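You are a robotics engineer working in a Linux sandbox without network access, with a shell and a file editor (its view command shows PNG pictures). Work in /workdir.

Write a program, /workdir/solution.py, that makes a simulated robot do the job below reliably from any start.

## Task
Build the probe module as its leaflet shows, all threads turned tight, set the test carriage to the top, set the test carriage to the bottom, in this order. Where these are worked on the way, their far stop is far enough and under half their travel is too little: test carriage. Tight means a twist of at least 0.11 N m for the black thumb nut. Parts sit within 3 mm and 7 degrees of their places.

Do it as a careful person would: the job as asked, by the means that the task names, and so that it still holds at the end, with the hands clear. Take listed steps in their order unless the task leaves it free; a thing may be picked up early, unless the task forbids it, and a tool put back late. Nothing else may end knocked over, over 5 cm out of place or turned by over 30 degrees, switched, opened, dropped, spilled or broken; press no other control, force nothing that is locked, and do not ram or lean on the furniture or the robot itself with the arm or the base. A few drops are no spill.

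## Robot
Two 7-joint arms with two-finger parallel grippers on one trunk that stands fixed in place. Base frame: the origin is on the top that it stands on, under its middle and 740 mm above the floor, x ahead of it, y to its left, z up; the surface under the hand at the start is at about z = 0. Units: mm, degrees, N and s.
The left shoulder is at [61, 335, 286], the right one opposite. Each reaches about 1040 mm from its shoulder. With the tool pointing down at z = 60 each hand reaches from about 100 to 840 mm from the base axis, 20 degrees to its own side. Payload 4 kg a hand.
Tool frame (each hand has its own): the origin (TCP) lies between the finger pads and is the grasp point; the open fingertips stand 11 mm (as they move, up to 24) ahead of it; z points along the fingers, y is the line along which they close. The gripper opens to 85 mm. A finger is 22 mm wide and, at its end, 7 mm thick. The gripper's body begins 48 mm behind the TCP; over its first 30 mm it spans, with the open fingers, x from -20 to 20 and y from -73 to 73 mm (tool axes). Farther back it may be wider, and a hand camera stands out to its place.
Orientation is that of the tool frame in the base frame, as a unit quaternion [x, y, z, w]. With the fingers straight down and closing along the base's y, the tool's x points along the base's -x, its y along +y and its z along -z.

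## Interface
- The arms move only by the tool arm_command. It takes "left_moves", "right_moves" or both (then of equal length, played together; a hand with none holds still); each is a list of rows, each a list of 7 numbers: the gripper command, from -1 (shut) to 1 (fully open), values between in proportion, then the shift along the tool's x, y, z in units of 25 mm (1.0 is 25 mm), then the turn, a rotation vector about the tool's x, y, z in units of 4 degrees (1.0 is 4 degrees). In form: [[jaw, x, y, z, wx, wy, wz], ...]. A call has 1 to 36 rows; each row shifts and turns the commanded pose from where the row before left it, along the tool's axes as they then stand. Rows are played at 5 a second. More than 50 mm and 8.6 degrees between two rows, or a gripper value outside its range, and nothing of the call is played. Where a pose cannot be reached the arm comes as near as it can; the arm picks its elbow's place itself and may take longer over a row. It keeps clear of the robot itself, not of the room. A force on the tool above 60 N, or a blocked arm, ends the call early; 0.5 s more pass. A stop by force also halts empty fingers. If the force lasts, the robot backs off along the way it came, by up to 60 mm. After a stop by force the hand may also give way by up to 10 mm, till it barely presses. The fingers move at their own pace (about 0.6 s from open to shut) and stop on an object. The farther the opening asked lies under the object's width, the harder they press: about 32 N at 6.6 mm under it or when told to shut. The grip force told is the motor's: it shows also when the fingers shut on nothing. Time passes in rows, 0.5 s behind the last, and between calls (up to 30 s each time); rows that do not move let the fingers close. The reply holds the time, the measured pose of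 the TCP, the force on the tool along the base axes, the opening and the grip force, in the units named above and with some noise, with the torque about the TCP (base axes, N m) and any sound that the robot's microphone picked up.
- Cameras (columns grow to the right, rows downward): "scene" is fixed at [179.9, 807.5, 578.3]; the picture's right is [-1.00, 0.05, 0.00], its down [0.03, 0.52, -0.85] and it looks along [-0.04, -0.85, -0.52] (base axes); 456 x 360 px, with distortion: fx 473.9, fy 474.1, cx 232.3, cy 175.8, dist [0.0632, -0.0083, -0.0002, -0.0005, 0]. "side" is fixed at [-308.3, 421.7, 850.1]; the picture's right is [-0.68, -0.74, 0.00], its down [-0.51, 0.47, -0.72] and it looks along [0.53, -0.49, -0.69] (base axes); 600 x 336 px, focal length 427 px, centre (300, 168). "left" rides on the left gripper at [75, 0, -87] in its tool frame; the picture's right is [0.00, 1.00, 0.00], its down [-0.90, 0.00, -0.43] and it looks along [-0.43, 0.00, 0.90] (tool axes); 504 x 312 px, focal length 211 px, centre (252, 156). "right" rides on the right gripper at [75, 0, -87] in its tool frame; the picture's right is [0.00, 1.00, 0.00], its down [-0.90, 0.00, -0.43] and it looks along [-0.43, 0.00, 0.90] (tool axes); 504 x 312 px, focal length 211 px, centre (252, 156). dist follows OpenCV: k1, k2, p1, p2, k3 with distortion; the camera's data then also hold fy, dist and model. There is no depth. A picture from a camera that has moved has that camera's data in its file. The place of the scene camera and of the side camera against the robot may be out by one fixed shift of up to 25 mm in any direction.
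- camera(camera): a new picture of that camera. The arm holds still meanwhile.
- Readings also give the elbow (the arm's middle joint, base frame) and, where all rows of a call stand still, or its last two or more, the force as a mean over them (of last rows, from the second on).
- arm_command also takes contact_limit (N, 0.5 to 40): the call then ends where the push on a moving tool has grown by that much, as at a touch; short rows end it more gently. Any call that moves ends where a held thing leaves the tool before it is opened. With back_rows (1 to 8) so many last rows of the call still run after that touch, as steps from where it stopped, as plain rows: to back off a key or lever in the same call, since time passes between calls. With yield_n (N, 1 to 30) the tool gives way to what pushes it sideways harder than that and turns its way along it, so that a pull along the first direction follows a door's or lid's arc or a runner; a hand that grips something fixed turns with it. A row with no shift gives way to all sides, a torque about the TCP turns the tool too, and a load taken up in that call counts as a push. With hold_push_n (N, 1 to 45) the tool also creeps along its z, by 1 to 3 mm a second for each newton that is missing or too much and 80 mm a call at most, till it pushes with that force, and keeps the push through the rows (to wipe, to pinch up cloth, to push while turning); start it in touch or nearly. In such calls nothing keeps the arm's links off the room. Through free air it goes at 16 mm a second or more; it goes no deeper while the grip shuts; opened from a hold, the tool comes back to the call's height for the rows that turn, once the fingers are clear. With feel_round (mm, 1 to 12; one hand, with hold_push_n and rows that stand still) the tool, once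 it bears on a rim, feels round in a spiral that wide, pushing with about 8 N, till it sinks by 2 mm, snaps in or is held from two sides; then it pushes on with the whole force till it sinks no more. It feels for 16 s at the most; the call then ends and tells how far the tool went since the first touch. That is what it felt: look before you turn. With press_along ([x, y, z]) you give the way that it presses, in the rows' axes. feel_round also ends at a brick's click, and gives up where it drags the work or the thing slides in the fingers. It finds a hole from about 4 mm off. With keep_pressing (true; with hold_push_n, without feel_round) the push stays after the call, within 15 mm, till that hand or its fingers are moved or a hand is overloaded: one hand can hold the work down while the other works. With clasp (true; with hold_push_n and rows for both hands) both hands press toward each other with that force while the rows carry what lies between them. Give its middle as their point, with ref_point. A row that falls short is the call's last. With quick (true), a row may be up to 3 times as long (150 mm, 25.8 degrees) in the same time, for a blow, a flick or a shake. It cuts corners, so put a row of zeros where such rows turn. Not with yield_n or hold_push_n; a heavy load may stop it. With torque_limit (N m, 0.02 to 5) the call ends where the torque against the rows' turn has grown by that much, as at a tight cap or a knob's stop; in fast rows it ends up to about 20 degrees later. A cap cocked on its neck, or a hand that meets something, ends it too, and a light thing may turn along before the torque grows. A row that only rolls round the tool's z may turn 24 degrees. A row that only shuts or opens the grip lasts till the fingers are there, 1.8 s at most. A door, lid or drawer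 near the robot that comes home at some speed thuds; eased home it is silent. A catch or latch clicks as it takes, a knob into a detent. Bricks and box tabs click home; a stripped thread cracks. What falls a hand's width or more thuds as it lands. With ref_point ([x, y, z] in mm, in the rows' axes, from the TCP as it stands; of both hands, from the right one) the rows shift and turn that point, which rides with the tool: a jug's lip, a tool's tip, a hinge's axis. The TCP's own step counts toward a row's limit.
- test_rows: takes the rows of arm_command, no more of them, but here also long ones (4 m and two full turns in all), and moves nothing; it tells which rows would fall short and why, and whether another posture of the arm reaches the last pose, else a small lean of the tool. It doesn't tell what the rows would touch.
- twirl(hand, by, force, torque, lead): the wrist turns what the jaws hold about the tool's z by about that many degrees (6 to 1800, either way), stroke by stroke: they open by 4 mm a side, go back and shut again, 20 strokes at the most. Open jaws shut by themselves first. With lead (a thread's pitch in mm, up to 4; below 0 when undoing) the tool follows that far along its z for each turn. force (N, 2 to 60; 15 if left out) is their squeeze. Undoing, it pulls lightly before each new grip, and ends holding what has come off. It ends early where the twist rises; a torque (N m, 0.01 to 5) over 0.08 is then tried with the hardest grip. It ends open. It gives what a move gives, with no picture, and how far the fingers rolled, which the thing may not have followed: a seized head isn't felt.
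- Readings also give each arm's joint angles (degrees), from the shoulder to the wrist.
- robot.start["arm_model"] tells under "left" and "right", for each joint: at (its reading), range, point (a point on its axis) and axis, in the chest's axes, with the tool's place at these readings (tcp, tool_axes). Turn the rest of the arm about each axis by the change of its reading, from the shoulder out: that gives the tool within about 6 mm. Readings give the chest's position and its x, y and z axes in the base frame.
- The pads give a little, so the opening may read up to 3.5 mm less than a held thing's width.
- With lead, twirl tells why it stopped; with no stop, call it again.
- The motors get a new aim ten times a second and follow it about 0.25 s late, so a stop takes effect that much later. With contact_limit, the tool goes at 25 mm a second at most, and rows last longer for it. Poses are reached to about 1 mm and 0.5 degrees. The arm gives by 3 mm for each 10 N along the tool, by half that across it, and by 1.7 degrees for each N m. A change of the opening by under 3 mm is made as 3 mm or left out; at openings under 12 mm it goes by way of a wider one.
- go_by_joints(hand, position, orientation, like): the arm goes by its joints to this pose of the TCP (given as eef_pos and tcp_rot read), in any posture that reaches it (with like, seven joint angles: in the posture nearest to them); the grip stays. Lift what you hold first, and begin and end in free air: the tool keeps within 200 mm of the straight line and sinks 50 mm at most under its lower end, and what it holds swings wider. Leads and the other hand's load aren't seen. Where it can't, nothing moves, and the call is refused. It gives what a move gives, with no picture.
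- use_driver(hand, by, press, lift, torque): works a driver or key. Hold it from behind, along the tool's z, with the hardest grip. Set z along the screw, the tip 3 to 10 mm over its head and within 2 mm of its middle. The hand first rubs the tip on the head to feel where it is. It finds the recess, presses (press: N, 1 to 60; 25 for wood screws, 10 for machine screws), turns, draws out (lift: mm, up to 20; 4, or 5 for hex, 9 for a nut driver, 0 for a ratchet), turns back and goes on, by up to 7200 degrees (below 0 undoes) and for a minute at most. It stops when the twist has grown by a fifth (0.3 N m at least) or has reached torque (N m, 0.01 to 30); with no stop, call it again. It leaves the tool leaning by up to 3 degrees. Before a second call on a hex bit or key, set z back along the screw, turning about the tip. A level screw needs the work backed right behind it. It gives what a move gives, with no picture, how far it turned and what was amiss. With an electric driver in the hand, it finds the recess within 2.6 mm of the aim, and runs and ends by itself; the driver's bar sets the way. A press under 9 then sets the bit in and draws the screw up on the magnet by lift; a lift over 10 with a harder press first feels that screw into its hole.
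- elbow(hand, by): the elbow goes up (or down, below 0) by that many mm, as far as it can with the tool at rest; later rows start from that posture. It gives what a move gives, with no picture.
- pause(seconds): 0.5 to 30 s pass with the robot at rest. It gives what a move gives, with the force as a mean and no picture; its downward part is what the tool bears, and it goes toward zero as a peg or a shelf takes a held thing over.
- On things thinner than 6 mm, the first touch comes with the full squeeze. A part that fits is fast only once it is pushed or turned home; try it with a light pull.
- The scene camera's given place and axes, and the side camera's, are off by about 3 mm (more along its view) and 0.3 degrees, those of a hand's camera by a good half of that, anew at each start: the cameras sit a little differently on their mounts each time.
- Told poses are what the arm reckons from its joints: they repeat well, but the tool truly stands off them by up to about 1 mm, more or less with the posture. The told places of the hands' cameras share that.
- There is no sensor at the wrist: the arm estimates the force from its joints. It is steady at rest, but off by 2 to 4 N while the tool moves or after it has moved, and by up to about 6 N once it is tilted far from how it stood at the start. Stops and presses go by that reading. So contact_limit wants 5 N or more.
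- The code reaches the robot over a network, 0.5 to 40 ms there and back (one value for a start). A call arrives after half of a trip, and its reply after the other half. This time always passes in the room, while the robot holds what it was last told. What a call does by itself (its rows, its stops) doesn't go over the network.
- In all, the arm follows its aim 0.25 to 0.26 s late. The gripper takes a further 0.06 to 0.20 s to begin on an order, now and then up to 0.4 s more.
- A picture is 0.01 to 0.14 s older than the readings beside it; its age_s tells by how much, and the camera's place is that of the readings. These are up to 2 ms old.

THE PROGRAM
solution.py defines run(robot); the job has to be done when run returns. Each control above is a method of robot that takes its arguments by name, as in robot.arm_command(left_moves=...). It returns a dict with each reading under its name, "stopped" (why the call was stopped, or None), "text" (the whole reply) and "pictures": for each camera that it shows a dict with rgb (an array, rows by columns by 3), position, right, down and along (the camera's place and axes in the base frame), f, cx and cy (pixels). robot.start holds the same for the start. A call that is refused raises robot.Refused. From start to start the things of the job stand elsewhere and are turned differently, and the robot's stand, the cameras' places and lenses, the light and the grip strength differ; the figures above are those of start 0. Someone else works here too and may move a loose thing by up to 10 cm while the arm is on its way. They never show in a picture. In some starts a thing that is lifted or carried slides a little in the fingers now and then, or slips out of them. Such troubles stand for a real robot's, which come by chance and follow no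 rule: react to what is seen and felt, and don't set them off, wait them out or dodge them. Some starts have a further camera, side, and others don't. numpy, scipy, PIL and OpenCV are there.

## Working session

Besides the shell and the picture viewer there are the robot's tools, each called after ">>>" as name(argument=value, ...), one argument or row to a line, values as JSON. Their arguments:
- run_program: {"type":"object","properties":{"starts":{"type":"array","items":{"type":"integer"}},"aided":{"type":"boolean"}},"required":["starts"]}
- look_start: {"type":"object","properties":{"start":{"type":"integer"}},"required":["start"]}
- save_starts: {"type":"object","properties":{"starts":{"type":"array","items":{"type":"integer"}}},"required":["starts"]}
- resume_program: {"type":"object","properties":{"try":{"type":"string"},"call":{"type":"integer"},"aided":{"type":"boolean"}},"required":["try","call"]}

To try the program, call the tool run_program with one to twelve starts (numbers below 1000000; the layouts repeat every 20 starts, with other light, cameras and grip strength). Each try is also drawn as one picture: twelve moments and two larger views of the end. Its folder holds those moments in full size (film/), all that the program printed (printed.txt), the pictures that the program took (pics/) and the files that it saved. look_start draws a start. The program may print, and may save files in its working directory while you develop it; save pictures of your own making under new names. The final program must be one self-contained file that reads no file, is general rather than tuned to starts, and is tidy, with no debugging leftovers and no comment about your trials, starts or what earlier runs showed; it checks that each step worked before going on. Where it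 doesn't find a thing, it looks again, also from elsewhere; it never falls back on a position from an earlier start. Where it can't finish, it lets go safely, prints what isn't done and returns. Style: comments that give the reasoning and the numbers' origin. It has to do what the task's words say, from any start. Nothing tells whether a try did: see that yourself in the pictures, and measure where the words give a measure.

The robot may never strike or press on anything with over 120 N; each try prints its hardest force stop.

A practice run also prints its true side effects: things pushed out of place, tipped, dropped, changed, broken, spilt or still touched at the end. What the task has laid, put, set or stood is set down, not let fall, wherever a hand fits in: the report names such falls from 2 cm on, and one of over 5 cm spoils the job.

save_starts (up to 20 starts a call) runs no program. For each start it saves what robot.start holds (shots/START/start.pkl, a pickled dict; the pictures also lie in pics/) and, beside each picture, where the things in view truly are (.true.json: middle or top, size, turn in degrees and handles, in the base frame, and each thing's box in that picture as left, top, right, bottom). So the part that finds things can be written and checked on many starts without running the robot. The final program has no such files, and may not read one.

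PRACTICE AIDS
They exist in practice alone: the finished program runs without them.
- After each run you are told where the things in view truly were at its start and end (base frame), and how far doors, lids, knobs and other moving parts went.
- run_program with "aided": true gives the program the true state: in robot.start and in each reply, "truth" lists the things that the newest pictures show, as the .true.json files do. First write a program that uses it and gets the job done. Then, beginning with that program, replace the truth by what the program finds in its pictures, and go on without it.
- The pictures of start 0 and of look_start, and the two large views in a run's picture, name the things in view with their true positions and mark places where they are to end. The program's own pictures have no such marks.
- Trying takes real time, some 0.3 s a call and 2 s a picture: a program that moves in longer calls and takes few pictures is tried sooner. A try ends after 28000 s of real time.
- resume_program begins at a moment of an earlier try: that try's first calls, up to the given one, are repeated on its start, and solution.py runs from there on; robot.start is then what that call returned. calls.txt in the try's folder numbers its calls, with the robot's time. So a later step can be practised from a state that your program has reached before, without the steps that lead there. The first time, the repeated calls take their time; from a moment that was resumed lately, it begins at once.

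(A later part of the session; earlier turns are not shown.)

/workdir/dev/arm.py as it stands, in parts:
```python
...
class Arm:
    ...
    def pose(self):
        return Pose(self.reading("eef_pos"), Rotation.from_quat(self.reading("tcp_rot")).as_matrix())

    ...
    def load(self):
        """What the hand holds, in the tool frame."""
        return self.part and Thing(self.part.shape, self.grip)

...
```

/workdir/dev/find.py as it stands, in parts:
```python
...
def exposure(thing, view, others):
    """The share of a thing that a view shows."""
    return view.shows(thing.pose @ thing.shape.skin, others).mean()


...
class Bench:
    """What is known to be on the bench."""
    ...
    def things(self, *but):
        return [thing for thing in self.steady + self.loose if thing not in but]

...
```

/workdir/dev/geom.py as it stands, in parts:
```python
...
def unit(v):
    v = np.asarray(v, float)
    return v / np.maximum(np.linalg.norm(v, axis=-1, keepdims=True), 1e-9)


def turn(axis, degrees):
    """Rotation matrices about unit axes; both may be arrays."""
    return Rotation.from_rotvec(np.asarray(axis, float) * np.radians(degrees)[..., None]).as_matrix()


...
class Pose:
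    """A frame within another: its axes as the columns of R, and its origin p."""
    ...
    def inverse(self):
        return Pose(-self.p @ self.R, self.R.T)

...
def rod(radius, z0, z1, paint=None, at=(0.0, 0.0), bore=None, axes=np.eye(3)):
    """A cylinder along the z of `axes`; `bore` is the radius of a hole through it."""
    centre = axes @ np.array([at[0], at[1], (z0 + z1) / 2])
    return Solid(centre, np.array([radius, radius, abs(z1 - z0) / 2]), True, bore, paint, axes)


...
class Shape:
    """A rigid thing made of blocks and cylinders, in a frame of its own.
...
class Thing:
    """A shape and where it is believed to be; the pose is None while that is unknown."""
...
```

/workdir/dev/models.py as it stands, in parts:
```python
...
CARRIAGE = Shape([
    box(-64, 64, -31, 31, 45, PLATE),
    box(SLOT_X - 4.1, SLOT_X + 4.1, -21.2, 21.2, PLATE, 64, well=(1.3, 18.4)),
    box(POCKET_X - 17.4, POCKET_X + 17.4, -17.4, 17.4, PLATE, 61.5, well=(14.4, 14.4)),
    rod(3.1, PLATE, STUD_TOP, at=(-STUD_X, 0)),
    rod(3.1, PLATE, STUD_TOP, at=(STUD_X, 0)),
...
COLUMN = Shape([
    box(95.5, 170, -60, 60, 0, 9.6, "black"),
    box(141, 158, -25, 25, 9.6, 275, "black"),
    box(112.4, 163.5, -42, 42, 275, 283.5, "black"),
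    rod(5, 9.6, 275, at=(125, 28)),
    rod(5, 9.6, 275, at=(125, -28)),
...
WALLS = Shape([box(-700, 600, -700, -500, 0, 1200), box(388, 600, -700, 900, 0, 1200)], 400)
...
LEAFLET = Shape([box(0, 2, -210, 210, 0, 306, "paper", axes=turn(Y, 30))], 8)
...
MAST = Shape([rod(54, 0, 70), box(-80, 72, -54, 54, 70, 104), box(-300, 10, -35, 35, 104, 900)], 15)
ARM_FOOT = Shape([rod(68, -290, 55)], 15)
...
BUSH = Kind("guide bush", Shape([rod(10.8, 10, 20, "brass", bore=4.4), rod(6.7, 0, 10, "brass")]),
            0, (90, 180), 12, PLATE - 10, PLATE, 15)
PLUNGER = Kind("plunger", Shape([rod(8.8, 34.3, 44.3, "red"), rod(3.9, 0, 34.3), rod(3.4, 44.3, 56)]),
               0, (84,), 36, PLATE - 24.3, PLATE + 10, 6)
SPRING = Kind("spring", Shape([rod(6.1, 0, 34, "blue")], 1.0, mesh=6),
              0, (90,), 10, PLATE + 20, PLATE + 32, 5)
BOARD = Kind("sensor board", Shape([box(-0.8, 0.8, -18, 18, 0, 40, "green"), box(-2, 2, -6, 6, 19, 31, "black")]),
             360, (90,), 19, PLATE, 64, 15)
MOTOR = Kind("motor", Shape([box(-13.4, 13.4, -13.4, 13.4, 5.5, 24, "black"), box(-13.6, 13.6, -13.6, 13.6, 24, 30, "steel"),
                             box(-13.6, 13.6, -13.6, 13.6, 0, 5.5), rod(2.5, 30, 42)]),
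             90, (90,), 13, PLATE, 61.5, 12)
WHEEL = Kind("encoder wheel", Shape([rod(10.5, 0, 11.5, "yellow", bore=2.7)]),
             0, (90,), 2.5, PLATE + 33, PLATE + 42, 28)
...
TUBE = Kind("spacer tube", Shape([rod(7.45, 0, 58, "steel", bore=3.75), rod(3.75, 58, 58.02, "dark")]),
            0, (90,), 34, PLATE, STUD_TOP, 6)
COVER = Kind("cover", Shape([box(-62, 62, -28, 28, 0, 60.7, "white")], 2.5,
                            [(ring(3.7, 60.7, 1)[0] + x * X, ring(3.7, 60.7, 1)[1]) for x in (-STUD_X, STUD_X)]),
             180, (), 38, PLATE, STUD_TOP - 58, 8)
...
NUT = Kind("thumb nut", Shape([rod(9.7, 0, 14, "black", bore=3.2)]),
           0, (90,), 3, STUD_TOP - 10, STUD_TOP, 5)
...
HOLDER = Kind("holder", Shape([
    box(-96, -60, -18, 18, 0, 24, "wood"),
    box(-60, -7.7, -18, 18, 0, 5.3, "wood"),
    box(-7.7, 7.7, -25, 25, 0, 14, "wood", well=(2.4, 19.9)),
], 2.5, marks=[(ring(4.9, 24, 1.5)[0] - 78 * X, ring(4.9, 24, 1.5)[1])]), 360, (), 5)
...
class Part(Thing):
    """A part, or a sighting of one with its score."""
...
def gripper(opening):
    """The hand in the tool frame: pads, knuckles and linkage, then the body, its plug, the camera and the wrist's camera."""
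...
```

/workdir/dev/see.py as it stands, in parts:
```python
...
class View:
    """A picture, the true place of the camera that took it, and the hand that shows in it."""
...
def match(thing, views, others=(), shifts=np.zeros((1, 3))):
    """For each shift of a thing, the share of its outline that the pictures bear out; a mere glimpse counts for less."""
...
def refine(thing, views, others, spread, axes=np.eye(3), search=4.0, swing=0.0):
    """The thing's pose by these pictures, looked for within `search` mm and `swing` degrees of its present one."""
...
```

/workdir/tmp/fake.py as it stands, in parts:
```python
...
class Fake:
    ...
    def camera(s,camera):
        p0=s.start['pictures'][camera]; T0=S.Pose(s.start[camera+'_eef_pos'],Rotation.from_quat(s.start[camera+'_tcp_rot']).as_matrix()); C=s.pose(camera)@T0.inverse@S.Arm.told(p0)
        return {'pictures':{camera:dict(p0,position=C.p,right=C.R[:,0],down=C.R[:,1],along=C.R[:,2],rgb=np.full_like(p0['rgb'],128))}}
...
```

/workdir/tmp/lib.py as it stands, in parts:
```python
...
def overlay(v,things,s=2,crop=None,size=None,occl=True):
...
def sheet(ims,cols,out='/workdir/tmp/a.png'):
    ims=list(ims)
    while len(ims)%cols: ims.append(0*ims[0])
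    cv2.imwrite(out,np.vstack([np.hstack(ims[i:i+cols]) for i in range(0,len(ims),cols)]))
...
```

>>> run_program(
  starts=[24,26,27,28],
  aided=true,
)

```text
start 24: the program ran to its end; ended at 215 s after 116 calls; force stops 0; side effects: none; picture: runs/035_start24/film.png
truly, at the start (base frame, mm): brass guide bush middle [180.0, -82.0, 10.0], turned 43.0 degrees; red probe plunger middle [345.0, 105.0, 28.0], turned 58.0 degrees; blue coil spring middle [441.0, -137.0, 17.0], turned 126.0 degrees; green sensor board middle [369.0, 226.0, 20.0], turned -105.0 degrees; small square motor middle [284.0, -253.0, 21.0], turned 1.0 degrees; spacer tube middle [235.0, -245.0, 29.0], turned -131.0 degrees; spacer tube middle [154.0, -39.0, 29.0], turned -121.0 degrees; white module cover middle [350.0, -34.0, 30.0], turned 118.0 degrees; yellow encoder wheel middle [448.0, -236.0, 6.0], turned -14.0 degrees; black thumb nut middle [345.0, -174.0, 7.0], turned -72.0 degrees; black thumb nut middle [325.0, -282.0, 7.0], turned 92.0 degrees; test carriage middle [415.0, 53.0, 63.0], slid to 0.0 (shut 0.0, open 150.0); probe module leaflet middle [626.0, -217.0, 133.0], turned -90.0 degrees
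truly, at the end (base frame, mm): brass guide bush middle [365.0, 52.0, 65.0], turned 117.0 degrees; red probe plunger middle [321.0, 55.0, 49.0], turned 123.0 degrees; blue coil spring middle [367.0, 55.0, 92.0], turned -29.0 degrees; green sensor board middle [358.0, 138.0, 2.0], turned -134.0 degrees; small square motor middle [284.0, -253.0, 21.0], turned 1.0 degrees; spacer tube middle [235.0, -245.0, 29.0], turned -131.0 degrees; spacer tube middle [154.0, -39.0, 29.0], turned -121.0 degrees; white module cover middle [350.0, -34.0, 30.0], turned 118.0 degrees; yellow encoder wheel middle [448.0, -236.0, 6.0], turned -14.0 degrees; black thumb nut middle [345.0, -174.0, 7.0], turned -72.0 degrees; black thumb nut middle [325.0, -282.0, 7.0], turned 92.0 degrees; test carriage middle [415.0, 53.0, 63.0], slid to -0.0 (shut 0.0, open 150.0); wooden parts holder middle [327.0, 237.0, 12.0], turned -105.0 degrees; probe module leaflet middle [626.0, -217.0, 133.0], turned -90.0 degrees
truly, parts that move: test carriage slides from 0 (shut) to 150 (open) mm: 0 at the start, 0 to 0 on the way, -0 at the end

start 26: the program ran to its end; ended at 228 s after 134 calls; force stops 0; side effects: none; picture: runs/035_start26/film.png
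truly, at the start (base frame, mm): brass guide bush middle [408.0, 150.0, 10.0], turned -77.0 degrees; red probe plunger middle [156.0, -9.0, 28.0], turned -141.0 degrees; blue coil spring middle [279.0, 156.0, 17.0], turned -43.0 degrees; green sensor board middle [304.0, 86.0, 20.0], turned -88.0 degrees; small square motor middle [238.0, -141.0, 21.0], turned 115.0 degrees; spacer tube middle [333.0, -268.0, 29.0], turned 176.0 degrees; spacer tube middle [192.0, -62.0, 29.0], turned 163.0 degrees; white module cover middle [239.0, -314.0, 30.0], turned 11.0 degrees; yellow encoder wheel middle [276.0, -58.0, 6.0], turned 102.0 degrees; black thumb nut middle [287.0, -139.0, 7.0], turned -46.0 degrees; black thumb nut middle [75.0, -141.0, 7.0], turned -141.0 degrees; test carriage middle [365.0, 3.0, 63.0], slid to 0.0 (shut 0.0, open 150.0); probe module leaflet middle [541.0, -247.0, 133.0], turned -100.0 degrees; purple motor driver middle [355.0, 305.0, 13.0], turned -90.0 degrees; yellow fuse module middle [285.0, 305.0, 14.0], turned -90.0 degrees; wooden parts holder middle [260.0, 84.0, 12.0], turned -88.0 degrees
truly, at the end (base frame, mm): brass guide bush middle [271.0, 5.0, 55.0], turned -91.0 degrees; red probe plunger middle [249.0, 118.0, 8.0], turned 101.0 degrees; blue coil spring middle [267.0, -3.0, 6.0], turned 170.0 degrees; green sensor board middle [431.0, -177.0, 2.0], turned 152.0 degrees; small square motor middle [269.0, 69.0, 20.0], turned 91.0 degrees; spacer tube middle [333.0, -268.0, 29.0], turned 176.0 degrees; spacer tube middle [192.0, -62.0, 29.0], turned 163.0 degrees; white module cover middle [239.0, -314.0, 30.0], turned 11.0 degrees; yellow encoder wheel middle [276.0, -58.0, 6.0], turned 102.0 degrees; black thumb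 nut middle [287.0, -139.0, 7.0], turned -46.0 degrees; black thumb nut middle [75.0, -141.0, 7.0], turned -141.0 degrees; test carriage middle [365.0, 3.0, 63.0], slid to 0.0 (shut 0.0, open 150.0); wooden parts holder middle [258.0, 83.0, 12.0], turned -89.0 degrees; white safety link middle [215.0, 305.0, 14.0], turned -90.0 degrees; probe module leaflet middle [541.0, -247.0, 133.0], turned -100.0 degrees
truly, parts that move: test carriage slides from 0 (shut) to 150 (open) mm: 0 at the start, 0 to 0 on the way, 0 at the end

start 27: the program ran to its end; ended at 464 s after 240 calls; force stops 0; side effects: none; picture: runs/035_start27/film.png
truly, at the start (base frame, mm): brass guide bush middle [194.0, -27.0, 10.0], turned 31.0 degrees; red probe plunger middle [352.0, 10.0, 28.0], turned -158.0 degrees; blue coil spring middle [340.0, -80.0, 17.0], turned -26.0 degrees; green sensor board middle [389.0, 157.0, 20.0], turned -89.0 degrees; small square motor middle [299.0, -262.0, 21.0], turned -30.0 degrees; spacer tube middle [375.0, -358.0, 29.0], turned 145.0 degrees; spacer tube middle [260.0, -16.0, 29.0], turned -172.0 degrees; white module cover middle [183.0, -183.0, 30.0], turned -154.0 degrees; yellow encoder wheel middle [418.0, -47.0, 6.0], turned 67.0 degrees; black thumb nut middle [328.0, -120.0, 7.0], turned 119.0 degrees; black thumb nut middle [287.0, -83.0, 7.0], turned -92.0 degrees; test carriage middle [415.0, 53.0, 63.0], slid to 0.0 (shut 0.0, open 150.0); wooden parts holder middle [345.0, 156.0, 12.0], turned -89.0 degrees; purple motor driver middle [405.0, 355.0, 13.0], turned -90.0 degrees; yellow fuse module middle [335.0, 355.0, 14.0], turned -90.0 degrees; probe module leaflet middle [597.0, -200.0, 133.0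], turned -99.0 degrees
truly, at the end (base frame, mm): brass guide bush middle [321.0, 55.0, 55.0], turned 47.0 degrees; red probe plunger middle [274.0, 127.0, 8.0], turned 136.0 degrees; blue coil spring middle [335.0, 49.0, 81.0], turned 14.0 degrees; green sensor board middle [344.0, 55.0, 75.0], turned -90.0 degrees; small square motor middle [366.0, 55.0, 76.0], turned 90.0 degrees; spacer tube middle [362.0, -110.0, 8.0], turned -79.0 degrees; spacer tube middle [296.0, 55.0, 84.0], turned 104.0 degrees; white module cover middle [380.0, 54.0, 104.0], turned 89.0 degrees; yellow encoder wheel middle [366.0, 55.0, 94.0], turned 15.0 degrees; black thumb nut middle [321.0, 53.0, 133.0], turned -102.0 degrees; black thumb nut middle [287.0, -83.0, 7.0], turned -92.0 degrees; test carriage middle [415.0, 53.0, 63.0], slid to -0.0 (shut 0.0, open 150.0); wooden parts holder middle [345.0, 156.0, 12.0], turned -89.0 degrees; probe module leaflet middle [597.0, -200.0, 133.0], turned -99.0 degrees; white safety link middle [265.0, 355.0, 14.0], turned -90.0 degrees
truly, parts that move: test carriage slides from 0 (shut) to 150 (open) mm: 0 at the start, 0 to 0.2 on the way, -0 at the end

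start 28: the program ran to its end; ended at 424 s after 239 calls; force stops 0; side effects: none; picture: runs/035_start28/film.png
truly, at the start (base frame, mm): brass guide bush middle [172.0, 154.0, 10.0], turned 176.0 degrees; red probe plunger middle [516.0, 96.0, 28.0], turned -96.0 degrees; blue coil spring middle [305.0, 46.0, 17.0], turned 162.0 degrees; green sensor board middle [382.0, 120.0, 20.0], turned -83.0 degrees; small square motor middle [239.0, 22.0, 21.0], turned -49.0 degrees; spacer tube middle [324.0, -173.0, 29.0], turned 9.0 degrees; spacer tube middle [156.0, -38.0, 29.0], turned -38.0 degrees; white module cover middle [322.0, -298.0, 30.0], turned -119.0 degrees; yellow encoder wheel middle [454.0, 173.0, 6.0], turned 62.0 degrees; black thumb nut middle [255.0, -149.0, 7.0], turned -159.0 degrees; black thumb nut middle [442.0, -98.0, 7.0], turned -169.0 degrees; test carriage middle [415.0, 3.0, 63.0], slid to 0.0 (shut 0.0, open 150.0); wooden parts holder middle [339.0, 115.0, 12.0], turned -83.0 degrees; purple motor driver middle [405.0, 305.0, 13.0], turned -90.0 degrees; yellow fuse module middle [335.0, 305.0, 14.0], turned -90.0 degrees; purple motor driver middle [405.0, 370.0, 13.0], turned -90.0 degrees
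truly, at the end (base frame, mm): brass guide bush middle [321.0, 5.0, 55.0], turned 122.0 degrees; red probe plunger middle [321.0, 5.0, 59.0], turned -42.0 degrees; blue coil spring middle [322.0, 5.0, 92.0], turned -92.0 degrees; green sensor board middle [340.0, 5.0, 75.0], turned -90.0 degrees; small square motor middle [200.0, -50.0, 21.0], turned -44.0 degrees; spacer tube middle [394.0, 5.0, 84.0], turned 15.0 degrees; spacer tube middle [347.0, 8.0, 94.0], turned -87.0 degrees; white module cover middle [365.0, -4.0, 99.0], turned 90.0 degrees; yellow encoder wheel middle [366.0, 6.0, 61.0], turned 60.0 degrees; black thumb nut middle [309.0, -4.0, 129.0], turned -15.0 degrees; black thumb nut middle [498.0, -358.0, 10.0], turned 142.0 degrees; test carriage middle [415.0, 3.0, 63.0], slid to -0.0 (shut 0.0, open 150.0); wooden parts holder middle [338.0, 115.0, 12.0], turned -82.0 degrees; yellow fuse module middle [335.0, 305.0, 14.0], turned -90.0 degrees; white safety link middle [265.0, 305.0, 14.0], turned -90.0 degrees; purple motor driver middle [405.0, 305.0, 13.0], turned -90.0 degrees
truly, parts that move: test carriage slides from 0 (shut) to 150 (open) mm: 0 at the start, 0 to 0 on the way, -0 at the end
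```

```bash
cd /workdir; grep -h "FELL\|trouble" runs/035_start*/log.txt | sed 's/array//g; s/  */ /g' | cut -c1-200; cat > tmp/falls.py <<'E'
from lib import *
KINDS={k.name:k for k in (BUSH,PLUNGER,SPRING,BOARD,MOTOR,WHEEL,TUBE,COVER,NUT,HOLDER)}
def falls(pat='*'):
    for f in sorted(glob.glob(f'/workdir/runs/{pat}/falls.pkl')):
        with open(f,'rb') as h:
            while True:
                try: d=pickle.load(h)
                except EOFError: break
                d['run']=f.split('/')[-2]; d['kind']=KINDS[d['kind']]
                b=Bench([Thing(MAST,Pose())]+[Thing(ARM_FOOT,Pose([61,y,286])) for y in(335,-335)]); b.stand=Pose(d['stand']); b.carriage=Thing(CARRIAGE,b.stand)
                b.fixed+=[Thing(COLUMN,b.stand),Thing(WALLS,b.stand)]+[Thing(LEAFLET,Pose(*p)) for p in d['fixed']]
                b.seated=[Part(KINDS[k],Pose(p,R),.8) for k,p,R in d['seated']]; b.sightings=[Part(KINDS[k],Pose(p,R),.8) for k,p,R in d['loose']]
                V=[]
                for v in d['views']:
                    w=View(v['picture'],Pose(*v['camera']),[Thing(gripper(60),Pose(*v['tool']))]); V.append(w)
                d['views']=V; d['bench']=b
                T=[t for t in d['truth'] if not any(np.linalg.norm(p.middle-t['centre'])<4 for p in b.seated+b.sightings)]
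                d['true']=T[0] if T else None
                yield d
if __name__=='__main__':
    ims=[]
    for d in falls(sys.argv[1]):
        t=d['true']; print(d['run'],d['kind'].name,t)
        c=Thing(Shape([rod(38,-25,25)],10),Pose(t['centre'] if t else [*d['at'][:2],60]))
        ims+=[overlay(v,[],crop=c,size=180) for v in d['views']]
    sheet(ims,8)
E
cd tmp; python falls.py '035*' | cut -c1-220
```

```text
[ 60.0 3 #30] FELL guide bush vantage [ 35. -0. 156.] [(([20., -3., 65.]), 180)]
[ 111.4 4 #58] FELL plunger descent [-25. -1. 170.] [(([-24., 0., 49.]), 0)]
[ 160.4 6 #87] FELL spring between [ 35. -0. 163.] [(([22., 0., 92.]), 0)]
[ 215.1 7 #116] FELL sensor board descent [ -5. 1. 166.] [(([13., 83., 2.]), 90)]
[ 81.2 5 #49] FELL plunger vantage [ 35. 0. 174.] [(([ 1., 3., 69.]), 69)]
[ 130.8 7 #77] FELL spring descent [-25. 0. 125.] [(([-28., -8., 6.]), 90)]
[ 185.8 10 #108] FELL sensor board descent [ -3. 1. 122.] []
[ 227.9 11 #134] FELL motor vantage [-30. -0. 167.] [(([-26., 64., 20.]), 90)]
[ 308.1 8 #156] FELL spacer tube vantage [-30. 0. 175.] [(([-37., -1., 126.]), 16), (([-85., -71., 29.]), 0)]
[ 352.0 9 #183] FELL spacer tube descent [-48. 2. 174.] [(([-49., 0., 84.]), 0)]
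[ 403.2 10 #211] FELL cover vantage [ 34. -0. 176.] [(([ 35., -1., 104.]), 8)]
[ 464.1 12 #240] FELL thumb nut between [-30. -0. 153.] [(([-24., -2., 133.]), 8), (([ -58., -138., 7.]), 0)]
[ 274.9 9 #154] FELL spacer tube vantage [ 35. 0. 175.] [(([49., 0., 84.]), 0), (([ 2., 3., 94.]), 21)]
[ 326.8 11 #183] FELL cover between [ 35. -0. 176.] [(([ 19., -2., 102.]), 9)]
[ 383.7 14 #212] FELL thumb nut vantage [-30. 0. 152.] [(([-37., 4., 131.]), 10)]
[ 424.1 16 #239] FELL thumb nut between [ 35. 0. 153.] [(([-37., 4., 131.]), 10), (([ 25., 3., 140.]), 10), (([-36., -9., 129.]), 14)]
035_start24 guide bush {'name': 'brass guide bush', 'centre': [365.0, 52.0, 65.0], 'size': [22.0, 22.0, 20.0], 'yaw': 117.0, 'tilt': 180, 'foot_top_z': [55.0, 75.0]}
035_start24 plunger {'name': 'red probe plunger', 'centre': [321.0, 55.0, 49.0], 'size': [18.0, 18.0, 56.0], 'yaw': 123.0, 'tilt': 0, 'foot_top_z': [21.0, 77.0]}
035_start24 spring {'name': 'blue coil spring', 'centre': [367.0, 55.0, 92.0], 'size': [12.0, 12.0, 34.0], 'yaw': -29.0, 'tilt': 0, 'foot_top_z': [75.0, 109.0]}
035_start24 sensor board {'name': 'green sensor board', 'centre': [358.0, 138.0, 2.0], 'size': [36.0, 5.0, 40.0], 'yaw': -134.0, 'tilt': 90, 'foot_top_z': [0.0, 5.0]}
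035_start26 plunger {'name': 'red probe plunger', 'centre': [296.0, 8.0, 69.0], 'size': [18.0, 18.0, 56.0], 'yaw': -103.0, 'tilt': 69, 'foot_top_z': [48.0, 90.0]}
035_start26 spring {'name': 'blue coil spring', 'centre': [267.0, -3.0, 6.0], 'size': [12.0, 12.0, 34.0], 'yaw': 170.0, 'tilt': 90, 'foot_top_z': [-2.0, 14.0]}
035_start26 sensor board None
035_start26 motor {'name': 'small square motor', 'centre': [269.0, 69.0, 20.0], 'size': [28.0, 28.0, 42.0], 'yaw': 91.0, 'tilt': 90, 'foot_top_z': [6.0, 34.0]}
035_start27 spacer tube {'name': 'spacer tube', 'centre': [308.0, 54.0, 126.0], 'size': [15.0, 15.0, 58.0], 'yaw': 179.0, 'tilt': 16, 'foot_top_z': [96.0, 157.0]}
035_start27 spacer tube {'name': 'spacer tube', 'centre': [296.0, 55.0, 84.0], 'size': [15.0, 15.0, 58.0], 'yaw': 104.0, 'tilt': 0, 'foot_top_z': [55.0, 113.0]}
035_start27 cover {'name': 'white module cover', 'centre': [380.0, 54.0, 104.0], 'size': [56.0, 124.0, 61.0], 'yaw': 88.0, 'tilt': 8, 'foot_top_z': [65.0, 143.0]}
035_start27 thumb nut {'name': 'black thumb nut', 'centre': [321.0, 53.0, 133.0], 'size': [20.0, 20.0, 14.0], 'yaw': -102.0, 'tilt': 8, 'foot_top_z': [124.0, 142.0]}
035_start28 spacer tube {'name': 'spacer tube', 'centre': [347.0, 8.0, 94.0], 'size': [15.0, 15.0, 58.0], 'yaw': -87.0, 'tilt': 21, 'foot_top_z': [64.0, 124.0]}
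035_start28 cover {'name': 'white module cover', 'centre': [364.0, 3.0, 102.0], 'size': [56.0, 124.0, 61.0], 'yaw': 91.0, 'tilt': 9, 'foot_top_z': [61.0, 143.0]}
035_start28 thumb nut {'name': 'black thumb nut', 'centre': [308.0, 9.0, 131.0], 'size': [20.0, 20.0, 14.0], 'yaw': -11.0, 'tilt': 10, 'foot_top_z': [122.0, 140.0]}
035_start28 thumb nut {'name': 'black thumb nut', 'centre': [308.0, 9.0, 131.0], 'size': [20.0, 20.0, 14.0], 'yaw': -11.0, 'tilt': 10, 'foot_top_z': [122.0, 140.0]}
```

View /workdir/tmp/a.png

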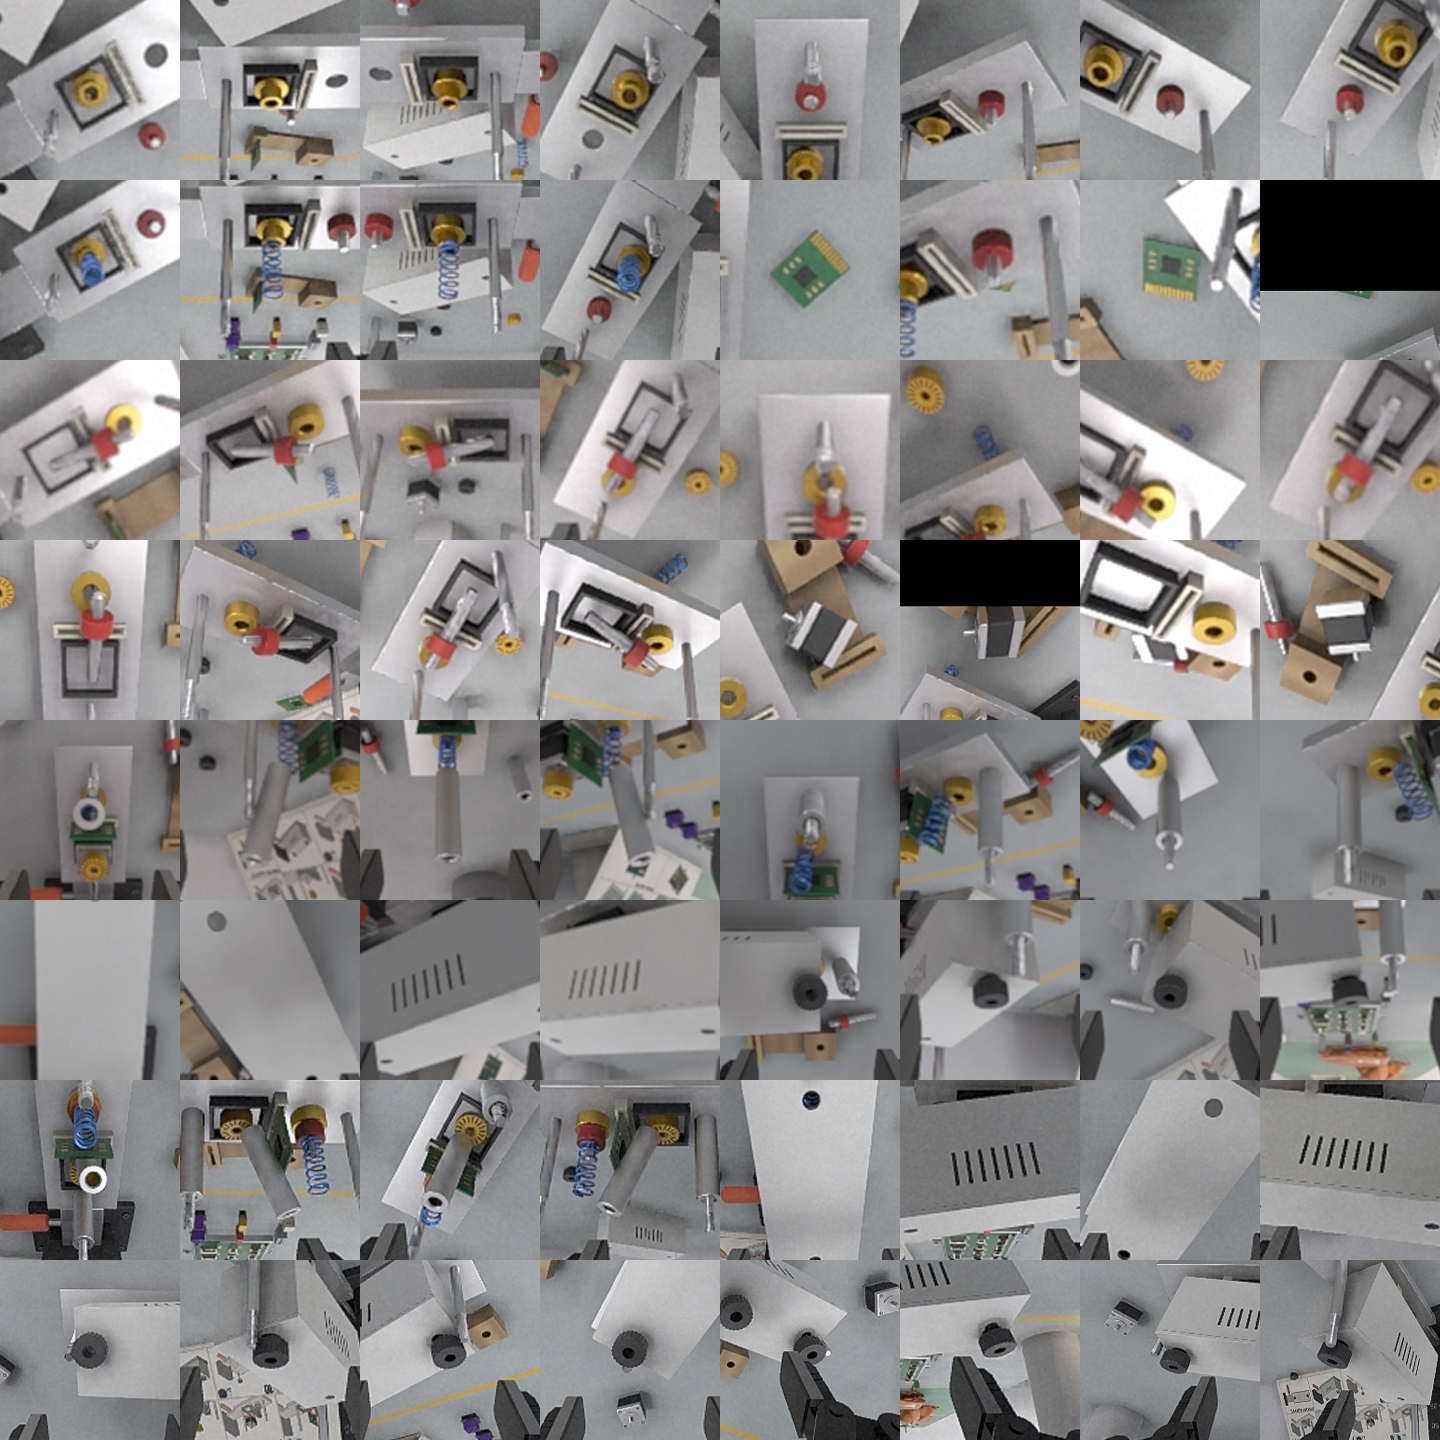

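```bash
cd /workdir && export OMP_NUM_THREADS=1 OPENBLAS_NUM_THREADS=1 && cat > tmp/t81.py <<'E'
from falls import *
ims=[]
for d in falls('035*'):
    if d['kind'] is NUT:
        c=Thing(Shape([rod(10,-7,7)],10),Pose(d['true']['centre']))
        ims+=[overlay(v,[],crop=c,size=240) for v in d['views']]
    for p in d['bench'].sightings+d['bench'].seated:
        if p.kind is WHEEL and d['run'] in('035_start27','035_start28') and d['kind'] is TUBE:
            ims+=[overlay(v,[],crop=p,size=240) for v in d['views'] if exposure(p,v,d['bench'].things(p))>.6]
sheet(ims[:24],6)
E
cd tmp; python t81.py; ls /workdir/tmp/*leaf* /workdir/tmp/*.png | head -30
```

```text
/workdir/tmp/a.png
/workdir/tmp/b.png
/workdir/tmp/c.pngls: cannot access '/workdir/tmp/*leaf*': No such file or directory
```

View /workdir/tmp/a.png

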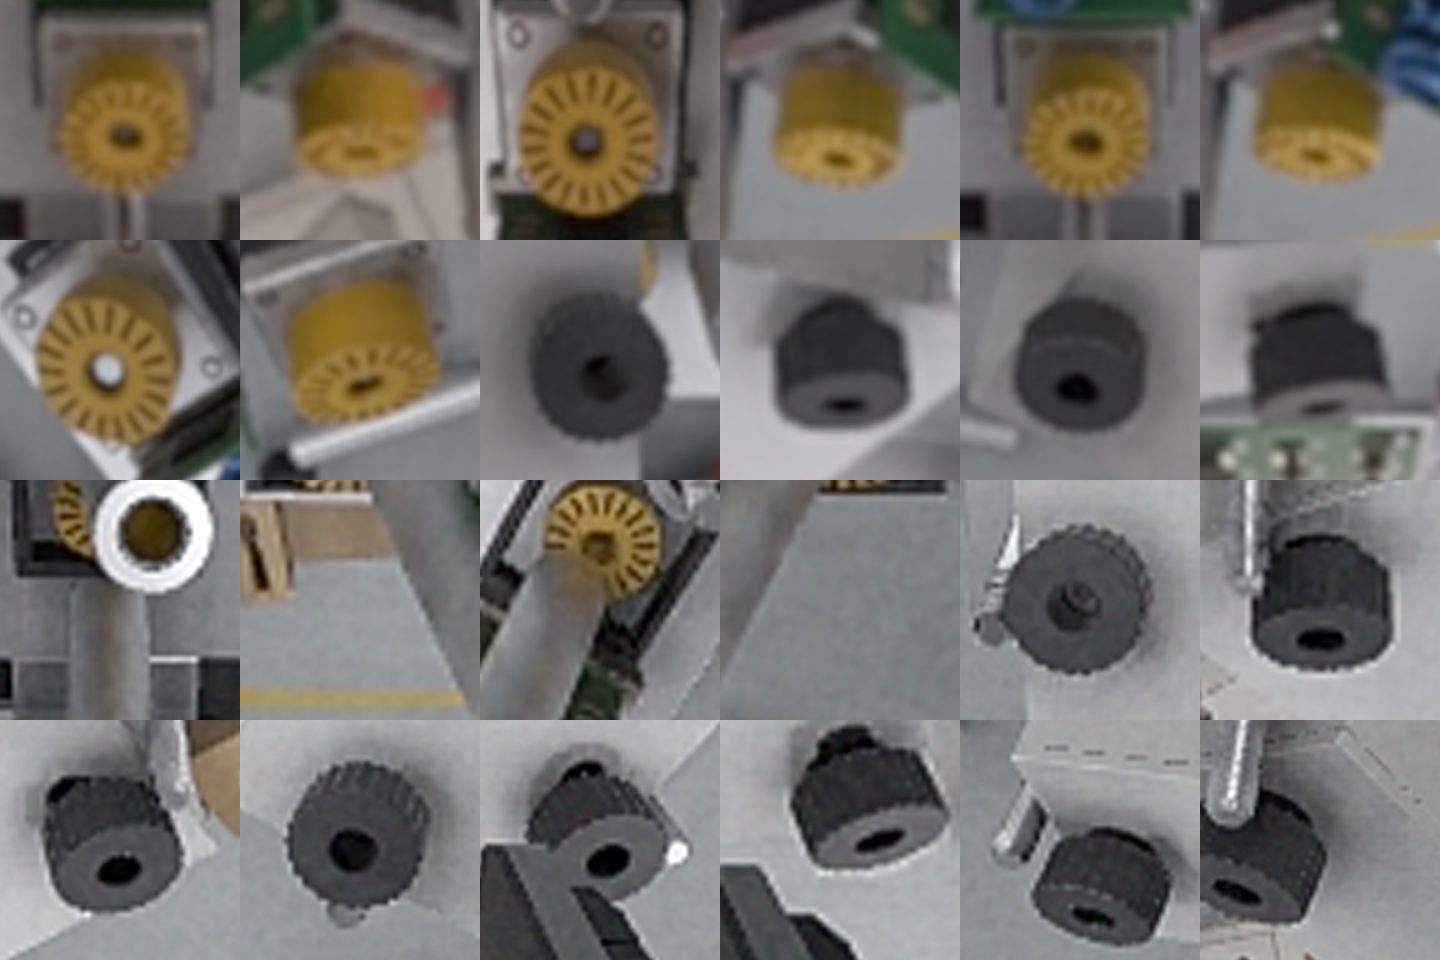

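```bash
cd /workdir && export OMP_NUM_THREADS=1 OPENBLAS_NUM_THREADS=1 && cat > tmp/t82.py <<'E'
from falls import *
D=[d for d in falls('035*') if d['kind'] is NUT][:2]
for z0 in (0.01,2,3,4,5,6):
    out=[]
    for r in (5,5.5,6,6.5,7,7.5):
        sh=Shape([rod(9.7,z0,14,'black',bore=3.2),rod(r,0,z0,'black')]); tot=0
        for d in D:
            best=0
            for R in (np.eye(3),turn(Y,-9.),turn(Y,9.)):
                t=Thing(sh,Pose(np.array(d['true']['centre'])-R@[0,0,7],R))
                for _ in range(2): t.pose=refine(t,d['views'],[],[2,2,2,4,4,.01],search=1.6)
                best=max(best,match(t,d['views'])[0])
            tot+=best/2
        out.append(round(tot,3))
    print(z0,np.array(out))
E
cd tmp; python t82.py
```

```text
0.01 [0.67 0.67 0.67 0.67 0.67 0.67]
2 [0.69 0.69 0.69 0.69 0.68 0.68]
3 [0.7  0.7  0.7  0.69 0.69 0.68]
4 [0.7  0.7  0.69 0.69 0.68 0.67]
5 [0.69 0.69 0.69 0.68 0.68 0.67]
6 [0.66 0.66 0.66 0.66 0.66 0.65]
```

```bash
cd /workdir && export OMP_NUM_THREADS=1 OPENBLAS_NUM_THREADS=1 && cat > tmp/t81.py <<'E'
from falls import *
ims=[];L=[]
for d in falls('035*'):
    if d['kind'] is BOARD and d['true']:
        c=Thing(Shape([rod(22,-2,2)],10),Pose(d['true']['centre']))
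        ims+=[overlay(v,[],crop=c,size=240) for v in d['views'][::2]]
    for p in d['bench'].sightings+d['bench'].seated:
        if p.kind is BOARD:
            for v in d['views']:
                e=p.pose.inverse@v.camera.p-p.shape.middle
                if exposure(p,v,d['bench'].things(p))>.45: L.append((unit(e)[0]/np.linalg.norm(e),p,v))
L.sort(key=lambda t:t[0]); ims+=[overlay(v,[],crop=p,size=240) for _,p,v in L[:4]+L[-6:]]
sheet(ims[:12],6)
E
cd tmp; python t81.py
```

```text
(no output)
```

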